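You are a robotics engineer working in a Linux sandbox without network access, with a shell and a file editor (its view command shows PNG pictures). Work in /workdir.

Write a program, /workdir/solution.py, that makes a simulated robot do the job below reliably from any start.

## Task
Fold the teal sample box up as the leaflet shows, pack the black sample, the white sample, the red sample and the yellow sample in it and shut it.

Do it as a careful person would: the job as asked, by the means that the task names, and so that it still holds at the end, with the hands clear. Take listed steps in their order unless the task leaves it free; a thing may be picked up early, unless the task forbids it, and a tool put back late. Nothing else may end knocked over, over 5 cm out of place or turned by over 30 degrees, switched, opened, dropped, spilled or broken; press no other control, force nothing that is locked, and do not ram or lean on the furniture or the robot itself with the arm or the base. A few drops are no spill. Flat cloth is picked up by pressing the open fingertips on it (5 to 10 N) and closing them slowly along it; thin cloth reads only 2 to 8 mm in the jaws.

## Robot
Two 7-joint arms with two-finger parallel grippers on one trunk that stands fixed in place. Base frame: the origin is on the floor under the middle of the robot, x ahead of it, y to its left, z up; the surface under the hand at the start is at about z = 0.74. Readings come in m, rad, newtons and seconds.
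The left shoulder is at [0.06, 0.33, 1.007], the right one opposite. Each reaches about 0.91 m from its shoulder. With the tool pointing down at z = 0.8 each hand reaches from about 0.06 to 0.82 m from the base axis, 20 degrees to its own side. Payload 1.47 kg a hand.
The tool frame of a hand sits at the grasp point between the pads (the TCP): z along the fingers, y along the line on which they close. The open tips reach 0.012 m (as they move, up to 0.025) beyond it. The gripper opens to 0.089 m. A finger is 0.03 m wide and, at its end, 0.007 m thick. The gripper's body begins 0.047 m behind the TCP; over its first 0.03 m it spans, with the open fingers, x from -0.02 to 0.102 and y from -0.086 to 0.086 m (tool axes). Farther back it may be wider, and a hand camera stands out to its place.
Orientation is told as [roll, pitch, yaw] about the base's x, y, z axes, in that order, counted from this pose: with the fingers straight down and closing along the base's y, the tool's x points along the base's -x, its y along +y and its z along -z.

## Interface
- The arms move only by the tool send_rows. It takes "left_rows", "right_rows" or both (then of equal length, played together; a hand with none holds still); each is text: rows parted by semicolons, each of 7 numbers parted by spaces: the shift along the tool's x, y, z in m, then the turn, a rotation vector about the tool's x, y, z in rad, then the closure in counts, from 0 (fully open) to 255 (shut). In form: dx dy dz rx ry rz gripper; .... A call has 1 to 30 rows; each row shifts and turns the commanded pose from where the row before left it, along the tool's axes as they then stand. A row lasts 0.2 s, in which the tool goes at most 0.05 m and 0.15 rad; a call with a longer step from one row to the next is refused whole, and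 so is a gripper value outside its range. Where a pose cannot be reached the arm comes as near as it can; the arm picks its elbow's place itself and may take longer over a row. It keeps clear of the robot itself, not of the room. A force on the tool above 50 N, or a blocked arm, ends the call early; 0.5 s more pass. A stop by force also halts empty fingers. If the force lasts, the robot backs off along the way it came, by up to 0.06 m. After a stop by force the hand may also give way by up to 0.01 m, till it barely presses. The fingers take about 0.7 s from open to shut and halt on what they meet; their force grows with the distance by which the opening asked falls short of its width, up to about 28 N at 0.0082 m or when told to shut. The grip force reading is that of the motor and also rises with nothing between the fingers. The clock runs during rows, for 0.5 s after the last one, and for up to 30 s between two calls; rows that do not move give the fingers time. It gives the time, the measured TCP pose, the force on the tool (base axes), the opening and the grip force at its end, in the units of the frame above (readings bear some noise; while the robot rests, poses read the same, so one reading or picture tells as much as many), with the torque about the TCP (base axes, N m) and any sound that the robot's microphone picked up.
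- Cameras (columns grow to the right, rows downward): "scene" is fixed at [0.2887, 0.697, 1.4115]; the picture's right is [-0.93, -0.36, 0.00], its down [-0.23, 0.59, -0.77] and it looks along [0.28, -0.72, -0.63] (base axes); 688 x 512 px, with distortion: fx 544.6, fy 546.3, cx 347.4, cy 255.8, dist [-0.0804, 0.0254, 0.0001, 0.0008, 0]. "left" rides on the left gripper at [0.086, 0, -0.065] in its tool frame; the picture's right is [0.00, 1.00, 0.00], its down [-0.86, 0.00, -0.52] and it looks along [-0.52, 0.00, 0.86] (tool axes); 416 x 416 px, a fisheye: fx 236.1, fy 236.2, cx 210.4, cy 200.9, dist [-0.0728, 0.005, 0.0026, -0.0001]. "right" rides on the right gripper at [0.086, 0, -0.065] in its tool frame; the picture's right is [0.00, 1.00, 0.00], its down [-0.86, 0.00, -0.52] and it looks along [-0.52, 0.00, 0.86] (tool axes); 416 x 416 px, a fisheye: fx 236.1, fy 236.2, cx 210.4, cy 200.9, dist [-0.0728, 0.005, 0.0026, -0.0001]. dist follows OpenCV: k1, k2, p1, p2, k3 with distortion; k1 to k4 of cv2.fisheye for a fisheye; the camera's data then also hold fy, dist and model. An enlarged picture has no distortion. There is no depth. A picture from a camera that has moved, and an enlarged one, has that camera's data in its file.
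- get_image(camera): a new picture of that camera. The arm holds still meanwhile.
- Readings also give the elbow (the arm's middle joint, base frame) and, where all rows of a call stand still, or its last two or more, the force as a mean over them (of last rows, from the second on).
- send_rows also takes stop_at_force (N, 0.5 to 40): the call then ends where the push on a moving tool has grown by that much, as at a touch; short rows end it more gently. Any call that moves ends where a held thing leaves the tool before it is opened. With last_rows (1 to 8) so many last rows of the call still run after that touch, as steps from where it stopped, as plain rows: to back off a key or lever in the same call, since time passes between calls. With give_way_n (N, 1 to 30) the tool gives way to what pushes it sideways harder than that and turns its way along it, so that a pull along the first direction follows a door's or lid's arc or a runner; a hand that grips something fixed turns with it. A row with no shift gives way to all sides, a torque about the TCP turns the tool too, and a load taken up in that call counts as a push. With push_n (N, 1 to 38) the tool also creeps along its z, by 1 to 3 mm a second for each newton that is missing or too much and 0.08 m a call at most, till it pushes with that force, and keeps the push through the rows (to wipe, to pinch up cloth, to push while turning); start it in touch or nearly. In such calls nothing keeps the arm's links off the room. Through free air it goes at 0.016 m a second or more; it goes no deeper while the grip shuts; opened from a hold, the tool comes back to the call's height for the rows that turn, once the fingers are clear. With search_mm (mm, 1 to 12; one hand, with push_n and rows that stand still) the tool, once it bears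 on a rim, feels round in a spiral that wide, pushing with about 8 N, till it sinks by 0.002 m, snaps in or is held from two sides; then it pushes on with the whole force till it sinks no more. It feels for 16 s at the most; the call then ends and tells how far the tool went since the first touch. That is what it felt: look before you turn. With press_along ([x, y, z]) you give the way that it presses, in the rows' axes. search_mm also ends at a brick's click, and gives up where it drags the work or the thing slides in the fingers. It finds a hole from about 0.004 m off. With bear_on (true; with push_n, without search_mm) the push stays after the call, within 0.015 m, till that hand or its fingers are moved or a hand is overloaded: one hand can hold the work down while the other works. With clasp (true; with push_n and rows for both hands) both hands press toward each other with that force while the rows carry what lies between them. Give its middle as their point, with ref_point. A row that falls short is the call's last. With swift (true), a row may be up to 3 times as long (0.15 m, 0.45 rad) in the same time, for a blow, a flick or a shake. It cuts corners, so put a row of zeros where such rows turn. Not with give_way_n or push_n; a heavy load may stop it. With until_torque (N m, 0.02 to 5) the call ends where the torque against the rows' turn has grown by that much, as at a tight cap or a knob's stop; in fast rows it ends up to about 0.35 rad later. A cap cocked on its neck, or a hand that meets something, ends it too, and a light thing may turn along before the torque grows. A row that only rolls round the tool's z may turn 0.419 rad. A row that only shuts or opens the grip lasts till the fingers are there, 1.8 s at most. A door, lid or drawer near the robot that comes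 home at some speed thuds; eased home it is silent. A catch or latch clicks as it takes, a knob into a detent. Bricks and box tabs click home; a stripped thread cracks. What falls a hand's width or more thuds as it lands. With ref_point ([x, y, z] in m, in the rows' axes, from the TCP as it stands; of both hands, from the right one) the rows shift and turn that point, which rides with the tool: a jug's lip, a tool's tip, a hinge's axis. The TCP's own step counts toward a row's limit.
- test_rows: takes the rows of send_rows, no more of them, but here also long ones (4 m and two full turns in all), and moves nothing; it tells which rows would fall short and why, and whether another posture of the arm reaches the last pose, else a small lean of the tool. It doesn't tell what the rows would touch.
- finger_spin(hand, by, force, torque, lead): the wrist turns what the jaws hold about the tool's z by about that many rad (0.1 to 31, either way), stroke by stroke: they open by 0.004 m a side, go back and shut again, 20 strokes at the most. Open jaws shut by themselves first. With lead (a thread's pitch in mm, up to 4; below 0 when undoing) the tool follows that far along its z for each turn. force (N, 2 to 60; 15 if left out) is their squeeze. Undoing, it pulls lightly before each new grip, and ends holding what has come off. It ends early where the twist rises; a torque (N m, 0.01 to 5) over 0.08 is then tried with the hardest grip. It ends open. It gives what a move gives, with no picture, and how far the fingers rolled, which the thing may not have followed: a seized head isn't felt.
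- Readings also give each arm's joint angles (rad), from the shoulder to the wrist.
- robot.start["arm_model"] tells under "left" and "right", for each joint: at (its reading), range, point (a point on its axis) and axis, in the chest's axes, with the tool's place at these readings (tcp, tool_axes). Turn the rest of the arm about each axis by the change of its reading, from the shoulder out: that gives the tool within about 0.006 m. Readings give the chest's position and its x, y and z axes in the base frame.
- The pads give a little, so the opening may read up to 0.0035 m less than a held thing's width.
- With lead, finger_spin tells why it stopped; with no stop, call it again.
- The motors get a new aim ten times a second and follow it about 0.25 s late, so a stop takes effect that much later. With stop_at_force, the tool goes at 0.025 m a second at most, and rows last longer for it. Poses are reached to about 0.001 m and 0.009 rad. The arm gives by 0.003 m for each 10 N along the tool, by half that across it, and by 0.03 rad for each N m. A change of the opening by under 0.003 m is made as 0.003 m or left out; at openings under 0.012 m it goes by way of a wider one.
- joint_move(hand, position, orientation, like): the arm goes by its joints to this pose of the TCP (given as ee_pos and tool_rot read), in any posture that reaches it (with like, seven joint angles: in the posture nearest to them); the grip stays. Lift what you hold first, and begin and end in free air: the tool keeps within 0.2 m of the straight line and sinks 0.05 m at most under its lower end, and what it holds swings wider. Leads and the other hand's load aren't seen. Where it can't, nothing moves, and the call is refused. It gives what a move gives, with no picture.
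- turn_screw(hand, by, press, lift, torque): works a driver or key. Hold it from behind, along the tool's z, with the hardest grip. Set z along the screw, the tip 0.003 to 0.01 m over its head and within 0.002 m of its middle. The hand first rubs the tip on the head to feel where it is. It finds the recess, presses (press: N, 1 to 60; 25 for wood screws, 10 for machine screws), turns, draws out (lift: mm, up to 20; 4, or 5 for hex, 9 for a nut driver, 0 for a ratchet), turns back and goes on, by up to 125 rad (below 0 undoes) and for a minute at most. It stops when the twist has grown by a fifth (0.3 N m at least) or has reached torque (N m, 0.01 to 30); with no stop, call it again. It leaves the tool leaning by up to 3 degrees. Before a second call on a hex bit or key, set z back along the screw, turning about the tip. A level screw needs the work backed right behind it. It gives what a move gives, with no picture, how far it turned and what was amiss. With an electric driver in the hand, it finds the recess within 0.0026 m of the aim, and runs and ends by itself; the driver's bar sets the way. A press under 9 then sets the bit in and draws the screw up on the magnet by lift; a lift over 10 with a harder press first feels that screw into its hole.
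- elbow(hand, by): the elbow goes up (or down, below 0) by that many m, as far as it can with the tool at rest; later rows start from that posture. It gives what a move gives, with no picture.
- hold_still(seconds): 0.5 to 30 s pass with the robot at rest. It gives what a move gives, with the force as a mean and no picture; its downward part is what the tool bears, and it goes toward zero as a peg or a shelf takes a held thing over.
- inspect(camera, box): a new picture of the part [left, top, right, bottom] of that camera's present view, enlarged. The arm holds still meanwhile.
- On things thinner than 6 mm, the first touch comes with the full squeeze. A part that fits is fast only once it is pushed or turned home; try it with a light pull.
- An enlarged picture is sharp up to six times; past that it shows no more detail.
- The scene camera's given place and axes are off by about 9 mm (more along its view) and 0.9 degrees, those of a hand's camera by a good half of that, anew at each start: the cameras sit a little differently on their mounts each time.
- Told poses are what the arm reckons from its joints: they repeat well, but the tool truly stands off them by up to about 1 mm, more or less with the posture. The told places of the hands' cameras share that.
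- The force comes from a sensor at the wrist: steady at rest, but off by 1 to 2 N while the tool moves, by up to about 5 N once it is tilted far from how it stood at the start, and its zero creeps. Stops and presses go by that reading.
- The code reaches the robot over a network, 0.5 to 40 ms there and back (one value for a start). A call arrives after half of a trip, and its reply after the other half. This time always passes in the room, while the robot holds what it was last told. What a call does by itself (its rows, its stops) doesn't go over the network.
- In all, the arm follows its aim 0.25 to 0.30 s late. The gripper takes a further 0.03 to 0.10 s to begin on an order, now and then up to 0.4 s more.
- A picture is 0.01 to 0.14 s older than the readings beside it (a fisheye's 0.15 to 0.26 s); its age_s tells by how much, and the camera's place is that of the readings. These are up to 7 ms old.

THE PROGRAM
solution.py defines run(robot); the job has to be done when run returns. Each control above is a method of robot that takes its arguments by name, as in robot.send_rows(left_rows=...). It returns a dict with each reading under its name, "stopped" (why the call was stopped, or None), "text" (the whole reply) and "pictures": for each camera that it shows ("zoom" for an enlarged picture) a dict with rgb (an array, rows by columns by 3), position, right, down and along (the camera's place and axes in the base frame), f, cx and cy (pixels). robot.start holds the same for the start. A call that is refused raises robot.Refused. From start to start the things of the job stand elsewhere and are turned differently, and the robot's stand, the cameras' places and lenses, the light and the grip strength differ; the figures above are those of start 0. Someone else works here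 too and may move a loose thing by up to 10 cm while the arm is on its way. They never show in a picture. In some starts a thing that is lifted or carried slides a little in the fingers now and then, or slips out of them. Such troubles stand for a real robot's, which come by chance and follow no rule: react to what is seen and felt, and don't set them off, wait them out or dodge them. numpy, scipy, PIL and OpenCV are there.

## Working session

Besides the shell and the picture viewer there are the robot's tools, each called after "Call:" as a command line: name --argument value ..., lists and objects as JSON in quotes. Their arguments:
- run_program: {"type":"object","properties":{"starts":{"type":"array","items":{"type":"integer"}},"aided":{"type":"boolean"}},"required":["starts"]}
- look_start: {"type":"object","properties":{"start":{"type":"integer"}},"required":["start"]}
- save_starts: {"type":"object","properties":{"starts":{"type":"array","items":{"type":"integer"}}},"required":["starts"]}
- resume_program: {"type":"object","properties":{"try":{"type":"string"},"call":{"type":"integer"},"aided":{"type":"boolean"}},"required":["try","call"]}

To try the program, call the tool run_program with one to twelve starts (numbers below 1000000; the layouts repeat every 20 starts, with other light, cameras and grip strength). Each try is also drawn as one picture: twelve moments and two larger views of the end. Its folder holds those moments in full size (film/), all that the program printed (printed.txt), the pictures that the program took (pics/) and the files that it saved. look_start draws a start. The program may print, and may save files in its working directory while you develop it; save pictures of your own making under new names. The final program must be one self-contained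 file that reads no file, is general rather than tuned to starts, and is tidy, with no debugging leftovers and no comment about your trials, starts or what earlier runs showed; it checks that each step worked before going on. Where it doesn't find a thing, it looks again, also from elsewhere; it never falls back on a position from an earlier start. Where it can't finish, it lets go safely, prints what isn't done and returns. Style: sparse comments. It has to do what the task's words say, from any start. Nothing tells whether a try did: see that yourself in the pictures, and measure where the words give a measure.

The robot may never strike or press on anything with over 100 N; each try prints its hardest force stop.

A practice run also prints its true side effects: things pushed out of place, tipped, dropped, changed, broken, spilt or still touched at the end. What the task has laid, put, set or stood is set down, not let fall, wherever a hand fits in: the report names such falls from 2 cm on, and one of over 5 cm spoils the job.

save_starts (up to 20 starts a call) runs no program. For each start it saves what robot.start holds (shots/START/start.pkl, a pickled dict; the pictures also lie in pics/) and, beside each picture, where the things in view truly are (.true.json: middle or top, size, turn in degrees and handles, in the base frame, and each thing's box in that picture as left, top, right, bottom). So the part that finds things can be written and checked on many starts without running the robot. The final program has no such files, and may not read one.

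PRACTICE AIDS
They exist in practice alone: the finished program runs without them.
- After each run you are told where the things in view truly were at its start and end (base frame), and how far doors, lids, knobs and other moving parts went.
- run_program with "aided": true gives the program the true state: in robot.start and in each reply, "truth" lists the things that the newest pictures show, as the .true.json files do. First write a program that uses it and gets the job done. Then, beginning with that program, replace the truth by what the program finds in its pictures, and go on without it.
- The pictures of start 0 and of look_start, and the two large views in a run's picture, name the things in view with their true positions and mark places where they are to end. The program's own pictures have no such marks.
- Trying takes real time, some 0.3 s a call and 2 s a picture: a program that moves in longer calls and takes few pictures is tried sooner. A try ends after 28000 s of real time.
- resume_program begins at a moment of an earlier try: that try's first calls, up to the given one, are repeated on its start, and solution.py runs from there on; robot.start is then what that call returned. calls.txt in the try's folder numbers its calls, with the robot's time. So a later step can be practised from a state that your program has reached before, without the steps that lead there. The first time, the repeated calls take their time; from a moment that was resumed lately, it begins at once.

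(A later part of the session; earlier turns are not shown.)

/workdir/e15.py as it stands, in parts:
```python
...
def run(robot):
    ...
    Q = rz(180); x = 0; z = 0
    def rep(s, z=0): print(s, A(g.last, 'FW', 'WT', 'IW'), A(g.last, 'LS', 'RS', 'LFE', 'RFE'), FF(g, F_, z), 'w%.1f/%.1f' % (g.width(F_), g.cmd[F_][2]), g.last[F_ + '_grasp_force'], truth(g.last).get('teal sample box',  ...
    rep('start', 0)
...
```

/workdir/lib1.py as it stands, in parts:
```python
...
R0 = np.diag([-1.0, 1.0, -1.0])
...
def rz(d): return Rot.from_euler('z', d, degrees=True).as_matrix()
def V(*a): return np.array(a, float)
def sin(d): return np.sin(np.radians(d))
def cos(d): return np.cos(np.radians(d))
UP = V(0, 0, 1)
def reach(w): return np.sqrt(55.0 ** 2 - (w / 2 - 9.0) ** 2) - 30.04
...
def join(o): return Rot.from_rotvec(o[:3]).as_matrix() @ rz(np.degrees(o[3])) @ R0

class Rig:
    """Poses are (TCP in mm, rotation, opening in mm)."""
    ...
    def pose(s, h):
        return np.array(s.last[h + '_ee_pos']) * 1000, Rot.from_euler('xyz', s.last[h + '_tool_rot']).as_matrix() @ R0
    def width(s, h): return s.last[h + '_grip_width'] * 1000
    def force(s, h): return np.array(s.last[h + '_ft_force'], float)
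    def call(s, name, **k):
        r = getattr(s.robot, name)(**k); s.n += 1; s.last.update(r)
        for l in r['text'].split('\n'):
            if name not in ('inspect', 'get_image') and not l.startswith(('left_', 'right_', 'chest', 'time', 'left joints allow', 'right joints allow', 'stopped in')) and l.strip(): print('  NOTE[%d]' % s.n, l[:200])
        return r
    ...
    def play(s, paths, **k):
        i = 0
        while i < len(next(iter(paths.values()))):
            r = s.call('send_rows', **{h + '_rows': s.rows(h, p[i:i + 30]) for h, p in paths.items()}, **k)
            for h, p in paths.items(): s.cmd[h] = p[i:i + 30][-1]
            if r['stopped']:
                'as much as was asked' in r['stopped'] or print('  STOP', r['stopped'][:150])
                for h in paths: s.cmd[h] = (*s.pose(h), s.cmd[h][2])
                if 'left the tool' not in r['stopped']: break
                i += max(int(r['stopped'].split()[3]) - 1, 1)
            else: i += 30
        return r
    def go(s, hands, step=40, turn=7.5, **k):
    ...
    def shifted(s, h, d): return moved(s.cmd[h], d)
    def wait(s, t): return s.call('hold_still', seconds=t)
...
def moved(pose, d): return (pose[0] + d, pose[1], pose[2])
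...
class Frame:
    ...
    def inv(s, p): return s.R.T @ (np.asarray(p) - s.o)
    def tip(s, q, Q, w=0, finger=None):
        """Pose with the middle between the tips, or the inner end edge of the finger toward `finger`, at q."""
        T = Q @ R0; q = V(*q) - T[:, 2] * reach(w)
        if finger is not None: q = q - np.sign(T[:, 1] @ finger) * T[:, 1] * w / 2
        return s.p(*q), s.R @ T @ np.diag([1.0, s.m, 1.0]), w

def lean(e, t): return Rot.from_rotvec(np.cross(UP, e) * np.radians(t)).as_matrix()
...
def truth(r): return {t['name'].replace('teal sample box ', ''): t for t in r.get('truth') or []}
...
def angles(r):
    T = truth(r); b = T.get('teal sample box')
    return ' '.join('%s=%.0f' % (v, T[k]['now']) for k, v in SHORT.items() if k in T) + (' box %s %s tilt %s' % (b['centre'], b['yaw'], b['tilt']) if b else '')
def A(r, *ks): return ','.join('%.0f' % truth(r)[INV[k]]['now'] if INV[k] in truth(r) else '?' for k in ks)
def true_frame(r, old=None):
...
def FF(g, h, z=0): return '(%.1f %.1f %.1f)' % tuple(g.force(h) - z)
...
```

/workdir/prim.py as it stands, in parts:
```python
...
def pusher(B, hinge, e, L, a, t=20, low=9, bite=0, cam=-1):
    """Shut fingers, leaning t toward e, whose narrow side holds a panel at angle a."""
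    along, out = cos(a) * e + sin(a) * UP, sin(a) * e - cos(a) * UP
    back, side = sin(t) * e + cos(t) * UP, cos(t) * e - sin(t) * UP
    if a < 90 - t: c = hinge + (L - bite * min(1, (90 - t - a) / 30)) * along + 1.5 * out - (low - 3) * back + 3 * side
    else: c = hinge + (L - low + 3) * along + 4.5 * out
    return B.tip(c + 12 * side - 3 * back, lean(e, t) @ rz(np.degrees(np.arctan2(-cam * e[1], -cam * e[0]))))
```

View /workdir/runs/028_start7/film.png

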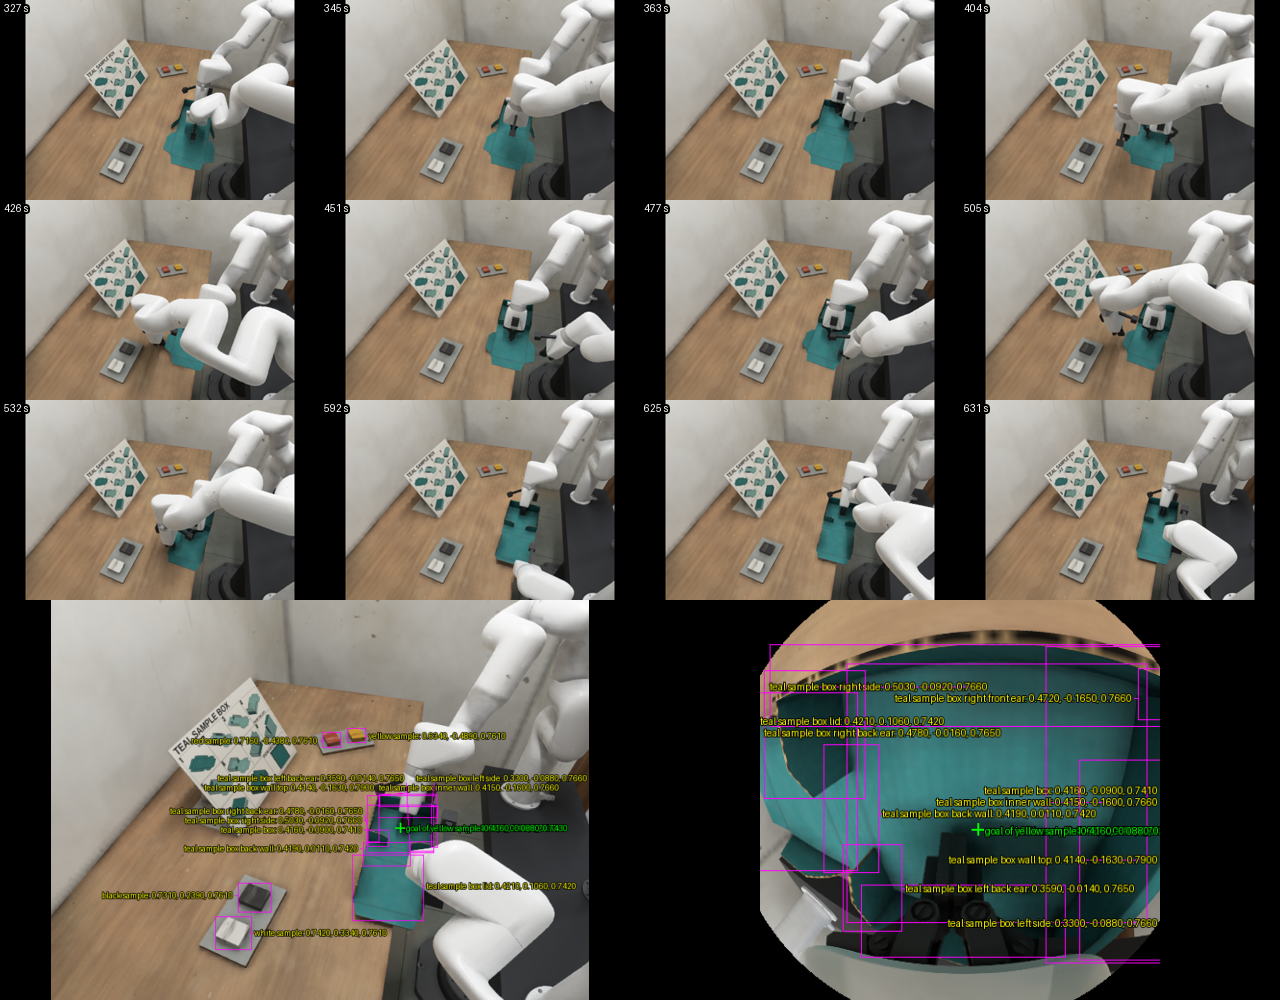

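```bash
cd /workdir; python3 - <<'E'
from PIL import Image
ims=[Image.open(f'runs/028_start7/film/{f}').convert('RGB') for f in ('05_451s.png','06_477s.png','07_505s.png','09_592s.png')]
print(ims[0].size)
W=Image.new('RGB',(1400,1400))
for k,i in enumerate(ims):
    s=i.width/688; c=i.crop([int(v*s) for v in (290,170,620,500)]).resize((700,700),Image.LANCZOS); W.paste(c,(700*(k%2),700*(k//2)))
W.resize((1100,1100)).save('v/m.png')
E
```

```text
(640, 400)
```

View /workdir/v/m.png

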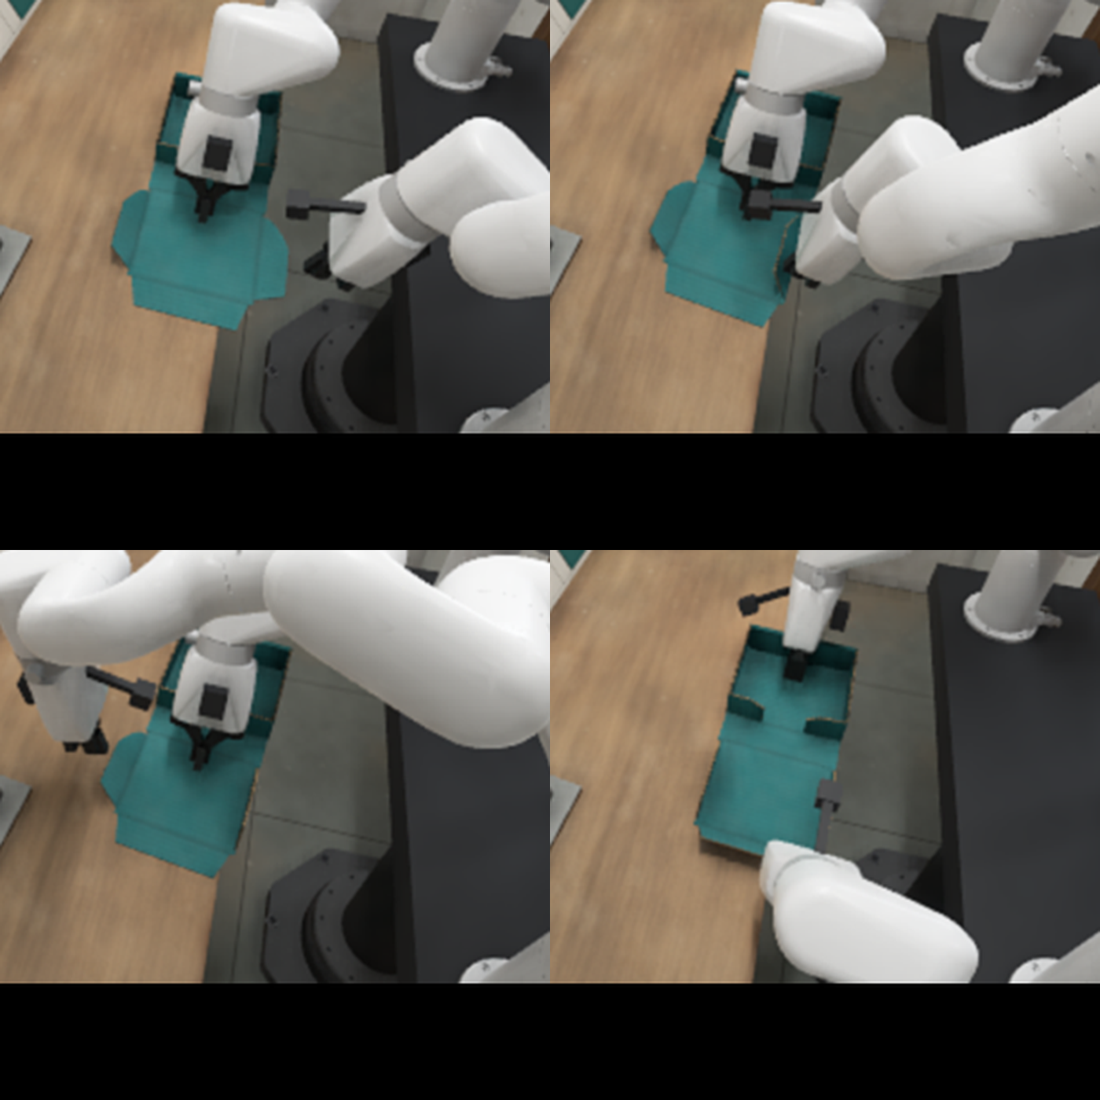

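```bash
cd /workdir
cat > e18.py <<'E'
def run(robot):
    g = Rig(robot); B = true_frame(robot.start); L_, F_ = B.lid, B.front; log = []
    def at(a, l=0, b=5):
        t = np.interp(a, (0, 45), (45, 35))
        if l == 0: return pusher(B, V(-60, 76.5, 1.5), Y, 192, a, t, 12, b, -1)
        return pusher(B, V(-60, 76.5, 49.6), Y, 144, 90 + l, t, 12, b, -1)
    print(np.round(B.o), B.yaw, np.round(at(0)[0]))
    g.go({L_: [g.shifted(L_, 20 * UP), moved(at(0, 0, -45), 70 * UP)]}); g.go({L_: at(0, 0, -45)}, step=5, stop_at_force=5); z = g.force(L_); s0 = (0, 0)
    g.go({L_: at(0, 0, -5)}, step=5, stop_at_force=5)
    for s in ((0, 0), (15, 0), (35, 0), (60, 0), (90, 0), (90, 20), (90, 42)):
        r = g.go({L_: [at(*b) for b in np.linspace(s0, s, 5)[1:]]}, step=10); s0 = s; log.append('%s:%s%s' % (s, A(r, 'BW', 'LID', 'FL'), FF(g, L_, z)))
        if s in ((35, 0), (90, 42)): g.call('get_image', camera='scene')
    print(' '.join(log), angles(r), g.n); g.wait(15)
    r = g.go({L_: [at(90, l) for l in (30, 15, 0)] + [at(a) for a in (80, 70, 60, 50)] + [moved(at(50), V(0, 30, 60))]}, step=12)
    g.call('get_image', camera='scene'); print('rest', angles(g.last), g.n)
E
cat lib1.py prim.py e18.py > solution.py
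```

```text
(no output)
```

Call:
resume_program --try "runs/028_start7" --call 262 --aided true

```text
start 7: the program ran to its end; ended at 635 s after 15 calls; force stops 0; side effects: sample box roll is still touched; picture: runs/029_start7/film.png
truly, at the start (base frame, m): teal sample box middle [0.582, -0.102, 0.741], turned -1.0 degrees; black sample middle [0.731, 0.239, 0.761], turned -7.0 degrees; teal sample box inside top [0.582, -0.1, 0.743], turned -1.0 degrees; white sample middle [0.742, 0.334, 0.761], turned -7.0 degrees; red sample middle [0.716, -0.438, 0.761], turned 122.0 degrees; yellow sample middle [0.634, -0.489, 0.761], turned 122.0 degrees; teal sample box left lid wing middle [0.484, 0.098, 0.741], turned to 0.0 degrees (shut 90.0, open 0.0); teal sample box left back ear middle [0.473, -0.001, 0.741], turned to 0.0 degrees (shut 90.0, open 0.0); teal sample box lid middle [0.584, 0.094, 0.741], turned to 0.0 degrees (shut 90.0, open 0.0); teal sample box left front ear middle [0.471, -0.203, 0.741], turned to -0.0 degrees (shut 90.0, open 0.0); teal sample box back wall middle [0.583, -0.001, 0.741], turned to -0.0 degrees (shut 90.0, open 0.0); teal sample box lid flap middle [0.585, 0.185, 0.741], turned to 0.0 degrees (shut 90.0, open 0.0); teal sample box left side middle [0.472, -0.101, 0.741], turned to 0.0 degrees (shut 90.0, open 0.0); teal sample box inner wall middle [0.581, -0.257, 0.741], turned to 0.0 degrees (shut 90.0, open 0.0); teal sample box wall top middle [0.581, -0.23, 0.741], turned to -0.0 degrees (shut 90.0, open 0.0); teal sample box front wall middle [0.581, -0.203, 0.741], turned to -0.0 degrees (shut 90.0, open 0.0)
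truly, at the end (base frame, m): teal sample box middle [0.407, -0.061, 0.742], turned 0.0 degrees; black sample middle [0.731, 0.239, 0.761], turned -7.0 degrees; teal sample box inside top [0.407, -0.059, 0.743], turned 0.0 degrees; white sample middle [0.742, 0.334, 0.761], turned -7.0 degrees; red sample middle [0.716, -0.438, 0.761], turned 122.0 degrees; yellow sample middle [0.634, -0.489, 0.761], turned 122.0 degrees; teal sample box inner wall middle [0.407, -0.13, 0.766], turned to 89.4 degrees (shut 90.0, open 0.0); teal sample box wall top middle [0.407, -0.134, 0.79], turned to 89.7 degrees (shut 90.0, open 0.0); teal sample box front wall middle [0.407, -0.137, 0.766], turned to 90.5 degrees (shut 90.0, open 0.0); teal sample box right front ear middle [0.464, -0.134, 0.766], turned to 90.0 degrees (shut 90.0, open 0.0); teal sample box left front ear middle [0.35, -0.134, 0.765], turned to 90.1 degrees (shut 90.0, open 0.0); teal sample box right side middle [0.493, -0.06, 0.766], turned to 90.0 degrees (shut 90.0, open 0.0); teal sample box left side middle [0.32, -0.061, 0.765], turned to 90.2 degrees (shut 90.0, open 0.0); teal sample box lid flap middle [0.404, 0.108, 0.926], turned to 23.8 degrees (shut 90.0, open 0.0); teal sample box right back ear middle [0.466, 0.014, 0.766], turned to 86.8 degrees (shut 90.0, open 0.0); teal sample box left back ear middle [0.347, 0.013, 0.765], turned to 87.7 degrees (shut 90.0, open 0.0)
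truly, parts that move: teal sample box left lid wing turns from 90 (shut) to 0 (open) degrees: 0 at the start, 0 to 148.9 on the way, 88.5 at the end; teal sample box left back ear turns from 90 (shut) to 0 (open) degrees: 0 at the start, 0 to 90 on the way, 87.7 at the end; teal sample box lid turns from 90 (shut) to 0 (open) degrees: 0 at the start, 0 to 38 on the way, 19 at the end; teal sample box left front ear turns from 90 (shut) to 0 (open) degrees: -0 at the start, -0 to 90.1 on the way, 90.1 at the end; teal sample box back wall turns from 90 (shut) to 0 (open) degrees: -0 at the start, -0.1 to 90.5 on the way, 46.7 at the end; teal sample box lid flap turns from 90 (shut) to 0 (open) degrees: 0 at the start, 0 to 99.7 on the way, 23.8 at the end; teal sample box left side turns from 90 (shut) to 0 (open) degrees: 0 at the start, 0 to 90.2 on the way, 90.2 at the end; teal sample box inner wall turns from 90 (shut) to 0 (open) degrees: 0 at the start, 0 to 89.5 on the way, 89.4 at the end
[408. -60. 740.] -3.433630362450515 [365. 225. 738.]
(0, 0):1,1,48(0.1 0.1 -0.1) (15, 0):9,8,48(0.1 0.7 -1.0) (35, 0):22,13,48(0.4 1.2 -0.4) (60, 0):?,13,48(-0.2 1.0 -0.6) (90, 0):80,11,48(0.3 1.0 0.0) (90, 20):90,18,48(0.7 0.9 0.4) (90, 42):90,37,7(-3.2 12.4 9.7) LS=90 RS=90 LFE=90 WT=90 IW=90 BW=90 LID=37 LW=88 RW=93 FL=7 box [0.407, -0.06, 0.744] -1.0 tilt 2 12
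rest LS=90 RS=90 LFE=90 LBE=88 RBE=87 WT=90 IW=89 BW=47 LID=19 LW=88 FL=24 box [0.407, -0.061, 0.742] 0.0 tilt 0 15
```

```bash
cd /workdir; cat > e19.py <<'E'
def run(robot):
    g = Rig(robot); B = true_frame(robot.start); L_, F_ = B.lid, B.front; log = []; edge = 393.8
    def at(a, l=0, b=5):
        t = np.interp(a, (0, 45), (45, 35))
        if l == 0: return pusher(B, V(-60, 76.5, 1.5), Y, 192, a, t, 12, b, -1)
        return pusher(B, V(-60, 76.5, 49.6), Y, 144, 90 + l, t, 12, b, -1)
    g.wait(15)
    r = g.go({L_: [at(90, l) for l in (15, 0)] + [at(a) for a in (80, 70, 60, 50)] + [moved(at(50), V(0, 30, 60)), B.tip((0, 330, 220), rz(180))]}, step=12)
    print('rest', angles(g.last), g.n)
    g.go({F_: g.shifted(F_, V(edge + 125 - B.o[0], 0, 0))}, step=8); B = true_frame(g.last); print(np.round(B.o), B.yaw)
    g.go({F_: [g.shifted(F_, 80 * UP), B.tip((0, -250, 200), rz(180))]})
    S = {'black': (731, 239, -7), 'white': (742, 334, -7), 'red': (716, -438, 122), 'yellow': (634, -489, 122)}
    for (k, (x, y, yaw)), slot in zip(S.items(), ((36.5, 29), (-36.5, 29), (36.5, -25), (-36.5, -25))):
        h = 'left' if y > 0 else 'right'; a = (yaw + 90) % 180
        if h == 'right': a = a + 180 if a < 90 else a
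        def over(z, w): return (V(x, y, 740 + z + reach(w)), rz(a) @ R0, w)
        g.go({h: [g.shifted(h, UP * max(0, 960 - g.cmd[h][0][2])), over(200, 80), over(60, 80)]}); g.call('get_image', camera=h)
        g.go({h: over(20, 76)}, step=8); z0 = g.wait(0.5)[h + '_ft_force'][2]
        p, R, _ = over(20, 60); g.go({h: (p, R, 76)}); g.go({h: (p, R, 54)}); print(k, 'w', g.width(h), g.last[h + '_grasp_force'])
        g.go({h: g.shifted(h, 100 * UP)}, step=15); print('weight', z0 - g.wait(1)[h + '_ft_force'][2], g.width(h), g.force(h))
        B = true_frame(g.last, B) if 'teal sample box' in truth(g.last) else B
        def put(z): p, R, _ = B.tip((*slot, z + 8), rz(90), 60); return p, R, 54
        g.go({h: [g.shifted(h, 120 * UP), moved(put(220), V(0, -20, 0)), put(70)]}, step=30)
        g.go({h: put(14)}, step=8, stop_at_force=6); g.go({h: put(0)}, step=1.5, stop_at_force=2); print('down', B.inv(g.pose(h)[0]), g.force(h))
        p, R, _ = g.cmd[h]; g.go({h: (p, R, 66)}); g.go({h: g.shifted(h, 80 * UP)}, step=10); g.call('get_image', camera=h)
        t = truth(g.last).get(k + ' sample'); print(k, t and (np.round(B.inv(V(*t['centre']) * 1000)), t['yaw'] - B.yaw), g.n)
        g.go({h: [g.shifted(h, 150 * UP), (V(560, 300 * np.sign(y), 990), g.cmd[h][1], 80)]})
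    g.call('get_image', camera='scene'); print(angles(g.last), g.n)
E
cat lib1.py prim.py e19.py > solution.py
```

```text
(no output)
```

Call:
resume_program --try "runs/029_start7" --call 272 --aided true

```text
start 7: the program ran to its end; ended at 756 s after 67 calls; force stops 0; side effects: sample white was dropped, not set down; white sample was let fall 14 cm into its place; picture: runs/030_start7/film.png
truly, at the start (base frame, m): teal sample box middle [0.582, -0.102, 0.741], turned -1.0 degrees; black sample middle [0.731, 0.239, 0.761], turned -7.0 degrees; teal sample box inside top [0.582, -0.1, 0.743], turned -1.0 degrees; white sample middle [0.742, 0.334, 0.761], turned -7.0 degrees; red sample middle [0.716, -0.438, 0.761], turned 122.0 degrees; yellow sample middle [0.634, -0.489, 0.761], turned 122.0 degrees; teal sample box left lid wing middle [0.484, 0.098, 0.741], turned to 0.0 degrees (shut 90.0, open 0.0); teal sample box left back ear middle [0.473, -0.001, 0.741], turned to 0.0 degrees (shut 90.0, open 0.0); teal sample box lid middle [0.584, 0.094, 0.741], turned to 0.0 degrees (shut 90.0, open 0.0); teal sample box left front ear middle [0.471, -0.203, 0.741], turned to -0.0 degrees (shut 90.0, open 0.0); teal sample box back wall middle [0.583, -0.001, 0.741], turned to -0.0 degrees (shut 90.0, open 0.0); teal sample box lid flap middle [0.585, 0.185, 0.741], turned to 0.0 degrees (shut 90.0, open 0.0); teal sample box left side middle [0.472, -0.101, 0.741], turned to 0.0 degrees (shut 90.0, open 0.0); teal sample box inner wall middle [0.581, -0.257, 0.741], turned to 0.0 degrees (shut 90.0, open 0.0); teal sample box wall top middle [0.581, -0.23, 0.741], turned to -0.0 degrees (shut 90.0, open 0.0); teal sample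 box front wall middle [0.581, -0.203, 0.741], turned to -0.0 degrees (shut 90.0, open 0.0)
truly, at the end (base frame, m): teal sample box middle [0.516, -0.06, 0.741], turned -2.0 degrees; black sample middle [0.554, -0.033, 0.752], turned -2.0 degrees; teal sample box inside top [0.516, -0.058, 0.743], turned -2.0 degrees; white sample middle [0.742, 0.334, 0.761], turned -10.0 degrees; red sample middle [0.553, -0.086, 0.752], turned -2.0 degrees; yellow sample middle [0.479, -0.084, 0.752], turned -2.0 degrees; parts board middle [0.737, 0.286, 0.746], turned -7.0 degrees; teal sample box wall top middle [0.514, -0.133, 0.79], turned to 89.7 degrees (shut 90.0, open 0.0); teal sample box front wall middle [0.514, -0.137, 0.766], turned to 89.4 degrees (shut 90.0, open 0.0); teal sample box lid flap middle [0.524, 0.143, 0.902], turned to 48.4 degrees (shut 90.0, open 0.0); parts board middle [0.675, -0.464, 0.746], turned 122.0 degrees; teal sample box right lid wing middle [0.603, 0.084, 0.843], turned to 93.0 degrees (shut 90.0, open 0.0); teal sample box right side middle [0.603, -0.063, 0.766], turned to 90.0 degrees (shut 90.0, open 0.0); teal sample box left side middle [0.43, -0.057, 0.766], turned to 90.2 degrees (shut 90.0, open 0.0); teal sample box lid middle [0.522, 0.099, 0.828], turned to 5.8 degrees (shut 90.0, open 0.0); teal sample box right back ear middle [0.579, 0.013, 0.765], turned to 86.8 degrees (shut 90.0, open 0.0)
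truly, parts that move: teal sample box left lid wing turns from 90 (shut) to 0 (open) degrees: 0 at the start, 0 to 88.5 on the way, 88.5 at the end; teal sample box left back ear turns from 90 (shut) to 0 (open) degrees: 0 at the start, 0 to 87.7 on the way, 87.6 at the end; teal sample box lid turns from 90 (shut) to 0 (open) degrees: 0 at the start, 0 to 17.9 on the way, 5.8 at the end; teal sample box left front ear turns from 90 (shut) to 0 (open) degrees: -0 at the start, -0 to -0 on the way, -0 at the end; teal sample box back wall turns from 90 (shut) to 0 (open) degrees: -0 at the start, -0 to 90.5 on the way, 43.1 at the end; teal sample box lid flap turns from 90 (shut) to 0 (open) degrees: 0 at the start, 0 to 48.4 on the way, 48.4 at the end; teal sample box left side turns from 90 (shut) to 0 (open) degrees: 0 at the start, 0 to 90.2 on the way, 90.2 at the end; teal sample box inner wall turns from 90 (shut) to 0 (open) degrees: 0 at the start, 0 to 89.5 on the way, 89.5 at the end
rest LS=90 RS=90 RFE=90 LBE=88 RBE=87 FW=89 WT=90 IW=90 BW=45 FL=48 box [0.408, -0.059, 0.742] -2.0 tilt 0 3
[516. -59. 740.] -2.2906100426385194
black w 60.0 20.0
weight 1.4 60.0 [-0.1  0.3 -0.9]
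down [36.40288933 27.45745505 31.9       ] [-0.2 -0.1  0.8]
black (array([37., 28., 12.]), np.float64(0.2906100426385052)) 19
white w 60.0 19.2
weight 1.7000000000000002 60.0 [ 0.2 -0.4 -0.9]
  NOTE[29] left hand out of reach, approached as far as the arm can: row 4 (row 4: the arm is stretched; short by 0.009 m and 0.0 rad)
down [209.40654172 401.48064997 182.9       ] [-0.1  0.  -0.7]
  NOTE[32] heard: thud
white (array([210., 403.,  21.]), np.float64(-7.709389957361481)) 34
  NOTE[35] left hand out of reach, approached as far as the arm can: row 1 (row 1: the arm is stretched; short by 0.038 m and 0.0 rad)
  STOP stopped in row 5 (right hand): the held thing left the tool; the commanded pose is now the measured one
red w 60.0 19.3
weight 1.3 60.0 [ 0.8  0.1 -1.3]
down [ 37.22523585 -25.12829724  28.6       ] [1.3 0.4 0. ]
red (array([ 37., -25.,  12.]), np.float64(0.2906100426385194)) 50
yellow w 60.0 20.0
weight 1.5 60.0 [ 0.5  0.4 -1.5]
down [-36.43036116 -24.6003276   33.8       ] [ 0.1 -0.1  0.5]
yellow (array([-36., -26.,  12.]), np.float64(0.2906100426385194)) 65
LS=90 RS=90 RBE=87 FW=89 WT=90 LID=6 RW=93 FL=48 box [0.516, -0.06, 0.741] -2.0 tilt 0 67
```

```bash
cd /workdir
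cat >> prim.py <<'E'

def U(a): return V(0, cos(a), sin(a))
def on_flap(B, bw, lid, f, d=26, x=0, off=0):
    """Shut fingertips on the flap's outer face, for these angles of back wall, lid and flap."""
    phi = bw + lid + f; axis = np.interp(phi - 90, (0, 85, 185), (50, 85, 130)); side = np.sign(axis - phi + 90)
    c = V(x, 76.5, 1.5) + 48.1 * U(bw) + 143.1 * U(bw + lid) + (d + 7 * side) * U(phi) + (1.5 + off) * U(phi - 90)
    return B.tip(c - 7 * side * U(axis + 90), lean(Y, 90 - axis) @ rz(180))
E
cat > e20.py <<'E'
def run(robot):
    g = Rig(robot); B = true_frame(robot.start); L_, F_ = B.lid, B.front
    g.go({L_: (V(380, 420, 960), rz(270) @ R0, 0)})
    def rep(s): print(s, A(g.last, 'BW', 'LID', 'FL', 'LW', 'RW'), FF(g, F_, z), FF(g, L_, zl), np.round(true_frame(g.last, B).o[:2] - B.o[:2], 1), truth(g.last).get('teal sample box', {}).get('tilt'), g.n)
    s0 = (43, 6, 48)
    g.go({F_: [B.tip((0, -100, 260), rz(180)), moved(on_flap(B, *s0, off=30), 90 * UP), on_flap(B, *s0, off=30)]}); z = g.force(F_); zl = g.force(L_)
    g.go({F_: on_flap(B, *s0)}, step=8); rep('touch')
    for s in ((60, 10, 55), (75, 14, 62), (88, 20, 70)):
        g.go({F_: [on_flap(B, *q) for q in np.linspace(s0, s, 5)[1:]]}, step=10); s0 = s; rep(s)
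    def stop(off): return pusher(B, V(0, 76.5 + off, 1.5), Y, 48, 90, 20, 9, 0, 1)
    g.go({L_: [moved(stop(80), 60 * UP), stop(30)]}); zl = g.force(L_)
    g.go({L_: stop(0)}, step=4); rep('stop'); g.call('get_image', camera='scene')
    for s in ((90, 30, 75), (90, 42, 80), (90, 52, 88), (90, 62, 98), (90, 70, 106), (90, 75, 106), (90, 79, 104)):
        g.go({F_: [on_flap(B, *q) for q in np.linspace(s0, s, 5)[1:]]}, step=6); s0 = s; rep(s)
    g.call('get_image', camera=F_)
    g.go({F_: [on_flap(B, *s0, off=8), moved(on_flap(B, *s0, off=15), 10 * UP)]}, step=3); rep('off')
    g.go({F_: [g.shifted(F_, 35 * UP), B.tip((0, -45, 100), lean(-Y, 10) @ rz(180))]}, step=15); rep('above'); z = g.force(F_)
    g.go({F_: B.tip((0, -45, 44), lean(-Y, 10) @ rz(180))}, step=3, stop_at_force=7); rep('pressed'); print(B.inv(g.pose(F_)[0]))
    g.wait(5); g.go({F_: g.shifted(F_, 60 * UP)}, step=5); rep('up')
    g.go({L_: [stop(20), moved(stop(60), 100 * UP)]}, step=10); rep('clear'); g.call('get_image', camera='scene')
    g.wait(20); rep('later'); print(angles(g.last))
E
cat lib1.py prim.py e20.py > solution.py
```

```text
(no output)
```

Call:
resume_program --try "runs/030_start7" --call 339 --aided true

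```text
start 7: the program ran to its end; ended at 833 s after 25 calls; force stops 0; side effects: sample white was dropped, not set down; picture: runs/031_start7/film.png
truly, at the start (base frame, m): teal sample box middle [0.582, -0.102, 0.741], turned -1.0 degrees; black sample middle [0.731, 0.239, 0.761], turned -7.0 degrees; teal sample box inside top [0.582, -0.1, 0.743], turned -1.0 degrees; white sample middle [0.742, 0.334, 0.761], turned -7.0 degrees; red sample middle [0.716, -0.438, 0.761], turned 122.0 degrees; yellow sample middle [0.634, -0.489, 0.761], turned 122.0 degrees; teal sample box left lid wing middle [0.484, 0.098, 0.741], turned to 0.0 degrees (shut 90.0, open 0.0); teal sample box left back ear middle [0.473, -0.001, 0.741], turned to 0.0 degrees (shut 90.0, open 0.0); teal sample box lid middle [0.584, 0.094, 0.741], turned to 0.0 degrees (shut 90.0, open 0.0); teal sample box left front ear middle [0.471, -0.203, 0.741], turned to -0.0 degrees (shut 90.0, open 0.0); teal sample box back wall middle [0.583, -0.001, 0.741], turned to -0.0 degrees (shut 90.0, open 0.0); teal sample box lid flap middle [0.585, 0.185, 0.741], turned to 0.0 degrees (shut 90.0, open 0.0); teal sample box left side middle [0.472, -0.101, 0.741], turned to 0.0 degrees (shut 90.0, open 0.0); teal sample box inner wall middle [0.581, -0.257, 0.741], turned to 0.0 degrees (shut 90.0, open 0.0); teal sample box wall top middle [0.581, -0.23, 0.741], turned to -0.0 degrees (shut 90.0, open 0.0); teal sample box front wall middle [0.581, -0.203, 0.741], turned to -0.0 degrees (shut 90.0, open 0.0)
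truly, at the end (base frame, m): teal sample box middle [0.52, -0.198, 0.741], turned -1.0 degrees; black sample middle [0.557, -0.167, 0.752], turned -1.0 degrees; teal sample box inside top [0.52, -0.197, 0.743], turned -1.0 degrees; white sample middle [0.742, 0.334, 0.761], turned -10.0 degrees; red sample middle [0.557, -0.217, 0.752], turned -1.0 degrees; yellow sample middle [0.483, -0.221, 0.752], turned -1.0 degrees; teal sample box lid flap middle [0.524, 0.034, 0.873], turned to 48.6 degrees (shut 90.0, open 0.0); teal sample box wall top middle [0.519, -0.272, 0.79], turned to 89.7 degrees (shut 90.0, open 0.0); teal sample box inner wall middle [0.519, -0.268, 0.766], turned to 89.5 degrees (shut 90.0, open 0.0); teal sample box front wall middle [0.519, -0.275, 0.766], turned to 89.4 degrees (shut 90.0, open 0.0); teal sample box left side middle [0.434, -0.197, 0.766], turned to 90.1 degrees (shut 90.0, open 0.0); teal sample box lid middle [0.523, -0.024, 0.811], turned to 4.6 degrees (shut 90.0, open 0.0); teal sample box right side middle [0.606, -0.2, 0.766], turned to 90.0 degrees (shut 90.0, open 0.0); teal sample box left back ear middle [0.462, -0.123, 0.765], turned to 87.4 degrees (shut 90.0, open 0.0); teal sample box right back ear middle [0.581, -0.124, 0.765], turned to 86.7 degrees (shut 90.0, open 0.0); teal sample box left lid wing middle [0.44, -0.031, 0.827], turned to 88.5 degrees (shut 90.0, open 0.0)
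truly, parts that move: teal sample box left lid wing turns from 90 (shut) to 0 (open) degrees: 0 at the start, 0 to 88.5 on the way, 88.5 at the end; teal sample box left back ear turns from 90 (shut) to 0 (open) degrees: 0 at the start, 0 to 87.7 on the way, 87.4 at the end; teal sample box lid turns from 90 (shut) to 0 (open) degrees: 0 at the start, 0 to 17.9 on the way, 4.6 at the end; teal sample box left front ear turns from 90 (shut) to 0 (open) degrees: -0 at the start, -0 to -0 on the way, -0 at the end; teal sample box back wall turns from 90 (shut) to 0 (open) degrees: -0 at the start, -0 to 90.5 on the way, 30.5 at the end; teal sample box lid flap turns from 90 (shut) to 0 (open) degrees: 0 at the start, 0 to 59.5 on the way, 48.6 at the end; teal sample box left side turns from 90 (shut) to 0 (open) degrees: 0 at the start, 0 to 90.2 on the way, 90.1 at the end; teal sample box inner wall turns from 90 (shut) to 0 (open) degrees: 0 at the start, 0 to 89.5 on the way, 89.5 at the end
  NOTE[2] right hand out of reach, approached as far as the arm can: row 18 (row 18: the arm is stretched; short by 0.023 m and 0.035 rad)
touch 43,6,48,88,93 (-0.2 -0.1 0.1) (0.1 -0.1 -0.2) [-0.3  0. ] 0 3
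(60, 10, 55) ?,6,48,88,93 (-0.6 0.1 -0.4) (0.0 -0.2 -0.3) [0. 0.] 0 4
(75, 14, 62) ?,?,?,88,93 (-0.7 0.5 -0.6) (-0.1 -0.3 0.1) [0. 0.] 0 5
(88, 20, 70) 43,?,?,88,? (-1.1 0.5 -1.1) (-0.4 -0.4 0.0) [-0.1  0.1] 0 6
stop 30,5,59,88,93 (-0.8 0.7 -0.6) (-0.4 -0.7 -0.6) [   3.3 -137.9] 0 8
(90, 30, 75) 30,5,58,88,93 (-0.9 0.9 -0.9) (-1.0 -0.7 -0.5) [   3.5 -137.8] 0 10
(90, 42, 80) 30,5,58,88,93 (-0.9 0.8 -0.7) (-1.6 0.3 0.5) [   3.5 -137.8] 0 11
(90, 52, 88) 30,5,57,88,93 (-0.8 0.5 -0.6) (-1.0 -0.2 0.0) [   3.3 -138.5] 0 12
(90, 62, 98) ?,5,57,88,93 (-0.7 0.7 -0.6) (-0.9 -0.5 -0.2) [   3.4 -138.2] 0 13
(90, 70, 106) ?,5,57,88,93 (-0.6 0.6 -0.5) (-1.1 0.0 -0.3) [   3.4 -138.5] 0 14
(90, 75, 106) ?,5,57,88,93 (-1.0 0.6 -0.3) (-1.2 -0.3 -0.6) [   3.4 -138.5] 0 15
(90, 79, 104) ?,5,57,88,93 (-0.7 0.8 -0.5) (-1.2 -0.2 -0.5) [   3.4 -138.5] 0 16
off ?,5,57,88,93 (-0.7 0.6 -0.4) (-0.8 -0.5 -0.7) [   3.4 -138.5] 0 18
above 30,5,57,88,93 (-0.8 0.8 -0.7) (-0.3 -0.6 -0.8) [   3.3 -138.5] 0 19
pressed ?,5,57,88,93 (-0.1 -0.1 -0.2) (-0.6 -0.4 -0.5) [   3.4 -138.5] 0 20
[  -1.22901718 -147.27651976   85.5       ]
up 30,5,57,88,93 (-0.3 -0.1 -0.4) (-0.9 -0.3 -0.4) [   3.3 -138.5] 0 22
clear ?,5,49,?,? (-0.2 -0.1 -0.4) (-0.7 -1.3 -1.3) [   3.4 -138.5] 0 23
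later ?,5,49,?,? (-0.1 0.1 -0.3) (-0.6 -1.2 -1.2) [   3.4 -138.5] 0 25
LS=90 RS=90 RFE=90 LBE=87 RBE=87 FW=89 WT=90 IW=90 LID=5 FL=49 box [0.52, -0.198, 0.741] -1.0 tilt 0
```

```bash
cd /workdir
python3 - <<'E'
s=open('lib1.py').read()
s=s.replace("""            if r['stopped']:
                'as much""","""            if 'out of reach' in r['text']: raise RuntimeError('short')
            if r['stopped']:
                'as much""")
open('lib1.py','w').write(s)
E
cat >> prim.py <<'E'

def on_flap(B, bw, lid, f, d=25, x=0, off=0):
    """Narrow side of the shut fingers on the flap's outer face, for these angles of back wall, lid and flap."""
    phi = bw + lid + f; axis = np.interp(phi - 90, (98, 185), (92, 120))
    c = V(x, 76.5, 1.5) + 48.1 * U(bw) + 143.1 * U(bw + lid) + d * U(phi) + (4.5 + off) * U(phi - 90)
    return B.tip(c + 12 * U(axis + 90) - 3 * U(axis), lean(Y, 90 - axis) @ rz(90))
E
cat > e20.py <<'E'
def run(robot):
    g = Rig(robot); B = true_frame(robot.start); L_, F_ = B.lid, B.front
    def rep(s): print(s, A(g.last, 'BW', 'LID', 'FL', 'LW', 'RW'), FF(g, F_, z), FF(g, L_, zl), np.round(true_frame(g.last, B).o[:2] - B.o[:2], 1), truth(g.last).get('teal sample box', {}).get('tilt'), g.n)
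    def at(a, l=0, b=3):
        t = np.interp(a, (45, 70), (45, 35))
        if l == 0: return pusher(B, V(-40, 76.5, 1.5), Y, 192, a, t, 16, b, 1)
        return pusher(B, V(-40, 76.5, 49.6), Y, 144, 90 + l, t, 16, b, 1)
    g.go({F_: B.tip((0, -200, 200), rz(90)), L_: [B.tip((-40, 360, 240), rz(270)), moved(at(40), 45 * Y)]}); z = g.force(F_); zl = g.force(L_)
    g.go({L_: at(40)}, step=10); s0 = (40, 0); rep('touch')
    for s in ((65, 0), (90, 0), (90, 20), (90, 35), (90, 43), (90, 51)):
        g.go({L_: [at(*q) for q in np.linspace(s0, s, 5)[1:]]}, step=10); s0 = s; rep(s)
    g.call('get_image', camera='scene'); s0 = (90, 50, 48)
    g.go({F_: on_flap(B, *s0, off=30)}); z = g.force(F_)
    for s in ((90, 50, 48), (90, 51, 76)):
        g.go({F_: [on_flap(B, *q) for q in np.linspace(s0, s, 5)[1:]]}, step=6); s0 = s; rep(s)
    def stop(off): return pusher(B, V(0, 76.5 + off, 1.5), Y, 48, 90, 20, 9, 0, 1)
    g.go({L_: [moved(at(90, 51), V(0, 15, 15)), moved(stop(30), 100 * UP), stop(30)]}, step=20); rep('left'); zl = g.force(L_)
    g.go({L_: stop(0)}, step=4); rep('stop'); g.call('get_image', camera='scene')
    for s in ((90, 56, 88), (90, 63, 98), (90, 70, 106), (90, 74, 106), (90, 77, 104)):
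        g.go({F_: [on_flap(B, *q) for q in np.linspace(s0, s, 5)[1:]]}, step=6); s0 = s; rep(s)
    g.call('get_image', camera=F_)
    g.go({F_: [on_flap(B, *s0, off=8), moved(on_flap(B, *s0, off=15), 10 * UP)]}, step=3); rep('off')
    g.go({F_: [g.shifted(F_, 35 * UP), B.tip((0, -45, 100), rz(90))]}, step=15); rep('above'); z = g.force(F_)
    g.go({F_: B.tip((0, -45, 44), rz(90))}, step=3, stop_at_force=7); rep('pressed'); print(B.inv(g.pose(F_)[0]))
    g.wait(5); g.go({F_: g.shifted(F_, 60 * UP)}, step=5); rep('up')
    g.go({L_: [stop(20), moved(stop(60), 100 * UP)]}, step=10); rep('clear'); g.call('get_image', camera='scene')
    g.wait(20); rep('later'); print(angles(g.last))
E
cat lib1.py prim.py e20.py > solution.py
```

```text
(no output)
```

Call:
resume_program --try "runs/030_start7" --call 339 --aided true

```text
start 7: the program ran to its end; ended at 836 s after 30 calls; force stops 0; side effects: sample white was dropped, not set down; white sample was let fall 14 cm into its place; picture: runs/032_start7/film.png
truly, at the start (base frame, m): teal sample box middle [0.582, -0.102, 0.741], turned -1.0 degrees; black sample middle [0.731, 0.239, 0.761], turned -7.0 degrees; teal sample box inside top [0.582, -0.1, 0.743], turned -1.0 degrees; white sample middle [0.742, 0.334, 0.761], turned -7.0 degrees; red sample middle [0.716, -0.438, 0.761], turned 122.0 degrees; yellow sample middle [0.634, -0.489, 0.761], turned 122.0 degrees; teal sample box left lid wing middle [0.484, 0.098, 0.741], turned to 0.0 degrees (shut 90.0, open 0.0); teal sample box left back ear middle [0.473, -0.001, 0.741], turned to 0.0 degrees (shut 90.0, open 0.0); teal sample box lid middle [0.584, 0.094, 0.741], turned to 0.0 degrees (shut 90.0, open 0.0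); teal sample box left front ear middle [0.471, -0.203, 0.741], turned to -0.0 degrees (shut 90.0, open 0.0); teal sample box back wall middle [0.583, -0.001, 0.741], turned to -0.0 degrees (shut 90.0, open 0.0); teal sample box lid flap middle [0.585, 0.185, 0.741], turned to 0.0 degrees (shut 90.0, open 0.0); teal sample box left side middle [0.472, -0.101, 0.741], turned to 0.0 degrees (shut 90.0, open 0.0); teal sample box inner wall middle [0.581, -0.257, 0.741], turned to 0.0 degrees (shut 90.0, open 0.0); teal sample box wall top middle [0.581, -0.23, 0.741], turned to -0.0 degrees (shut 90.0, open 0.0); teal sample box front wall middle [0.581, -0.203, 0.741], turned to -0.0 degrees (shut 90.0, open 0.0)
truly, at the end (base frame, m): white sample middle [0.742, 0.334, 0.761], turned -10.0 degrees; teal sample box wall top middle [0.514, -0.135, 0.79], turned to 89.7 degrees (shut 90.0, open 0.0); teal sample box lid middle [0.517, -0.054, 0.786], turned to 95.1 degrees (shut 90.0, open 0.0); teal sample box lid flap middle [0.514, -0.126, 0.763], turned to 84.5 degrees (shut 90.0, open 0.0); teal sample box front wall middle [0.514, -0.138, 0.766], turned to 89.4 degrees (shut 90.0, open 0.0); teal sample box right lid wing middle [0.598, -0.059, 0.768], turned to 93.0 degrees (shut 90.0, open 0.0); teal sample box right side middle [0.603, -0.064, 0.766], turned to 90.0 degrees (shut 90.0, open 0.0); teal sample box left side middle [0.43, -0.058, 0.766], turned to 90.1 degrees (shut 90.0, open 0.0); teal sample box back wall middle [0.519, 0.016, 0.766], turned to 87.5 degrees (shut 90.0, open 0.0); parts board middle [0.737, 0.286, 0.746], turned -7.0 degrees; parts board middle [0.675, -0.464, 0.746], turned 122.0 degrees; leaflet middle [0.936, -0.153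, 0.873], turned -94.0 degrees
truly, parts that move: teal sample box left lid wing turns from 90 (shut) to 0 (open) degrees: 0 at the start, 0 to 88.5 on the way, 88.5 at the end; teal sample box left back ear turns from 90 (shut) to 0 (open) degrees: 0 at the start, 0 to 90 on the way, 89.6 at the end; teal sample box lid turns from 90 (shut) to 0 (open) degrees: 0 at the start, 0 to 95.1 on the way, 95.1 at the end; teal sample box left front ear turns from 90 (shut) to 0 (open) degrees: -0 at the start, -0 to -0 on the way, -0 at the end; teal sample box back wall turns from 90 (shut) to 0 (open) degrees: -0 at the start, -0 to 90.5 on the way, 87.5 at the end; teal sample box lid flap turns from 90 (shut) to 0 (open) degrees: 0 at the start, 0 to 99.3 on the way, 84.5 at the end; teal sample box left side turns from 90 (shut) to 0 (open) degrees: 0 at the start, 0 to 90.2 on the way, 90.1 at the end; teal sample box inner wall turns from 90 (shut) to 0 (open) degrees: 0 at the start, 0 to 0 on the way, 0 at the end
touch 43,6,48,88,93 (-0.1 -0.1 0.0) (0.2 -0.1 0.2) [-0.2  0. ] 0 3
(65, 0) 60,7,48,88,93 (-0.2 -0.2 0.2) (0.0 0.3 0.0) [-0.2  0. ] 0 4
(90, 0) 82,11,48,88,93 (-0.1 0.0 -0.1) (0.5 0.1 0.0) [-0.2  0. ] 0 5
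(90, 20) 90,20,48,88,93 (0.2 0.1 0.1) (-0.2 1.1 -0.1) [-0.3  0. ] 0 6
(90, 35) 90,34,48,88,93 (0.4 -0.1 -0.1) (0.4 0.9 0.1) [-0.2  0. ] 0 7
(90, 43) 90,42,48,88,93 (0.2 0.1 -0.2) (0.2 0.4 0.5) [-0.2  0. ] 0 8
(90, 51) 90,50,48,88,93 (0.0 0.0 0.0) (-0.3 0.7 0.5) [-0.2  0. ] 0 9
(90, 50, 48) 90,50,50,88,93 (-0.1 -0.2 0.2) (-0.3 -0.1 0.5) [-0.2  0. ] 0 12
(90, 51, 76) 86,58,64,88,93 (0.6 -1.0 0.9) (-0.3 -0.3 0.0) [-0.1  0.1] 0 13
left 85,59,63,88,93 (-0.4 -0.4 0.9) (-0.3 0.2 0.1) [-0.1  0.3] 0 14
stop 89,54,70,88,93 (-0.7 -1.9 1.2) (-0.3 2.8 0.7) [-0.1  0.3] 0 15
(90, 56, 88) 90,58,85,88,93 (-1.4 -2.8 1.9) (-0.1 2.5 0.6) [-0.1  0.3] 0 17
(90, 63, 98) 90,66,93,88,93 (0.0 -3.4 1.4) (-0.3 3.1 0.7) [-0.1  0.3] 0 18
(90, 70, 106) 89,73,99,88,93 (0.1 -3.9 1.1) (-0.3 3.5 0.8) [-0.1  0.3] 0 19
(90, 74, 106) 89,77,99,88,93 (0.7 -3.4 0.7) (-0.5 3.6 1.1) [-0.1  0.3] 0 20
(90, 77, 104) 90,79,98,88,93 (-2.2 -2.8 6.2) (0.1 3.1 0.4) [-0.1  0.3] 0 21
off 90,79,96,88,93 (-0.1 0.0 -0.3) (0.2 1.0 0.1) [-0.  -0.9] None 23
above 89,79,96,88,93 (0.5 -0.1 -0.4) (0.5 0.9 0.0) [-0.  -1.4] None 24
pressed 89,94,86,88,93 (-0.1 -0.2 1.5) (0.6 0.6 -0.1) [-0.  -1.4] None 25
[  0.60151898 -45.42197083  70.4       ]
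up 88,94,85,88,93 (-0.1 -0.1 0.1) (0.3 1.0 -0.1) [-0.  -1.4] None 27
clear 88,95,84,88,93 (-0.3 0.4 0.1) (-0.1 0.0 -0.2) [-0.  -1.4] None 28
later 88,95,84,88,93 (-0.1 0.1 0.4) (-0.1 -0.2 -0.1) [-0.  -1.4] None 30
LS=90 RS=90 FW=89 WT=90 BW=88 LID=95 LW=88 RW=93 FL=84
```

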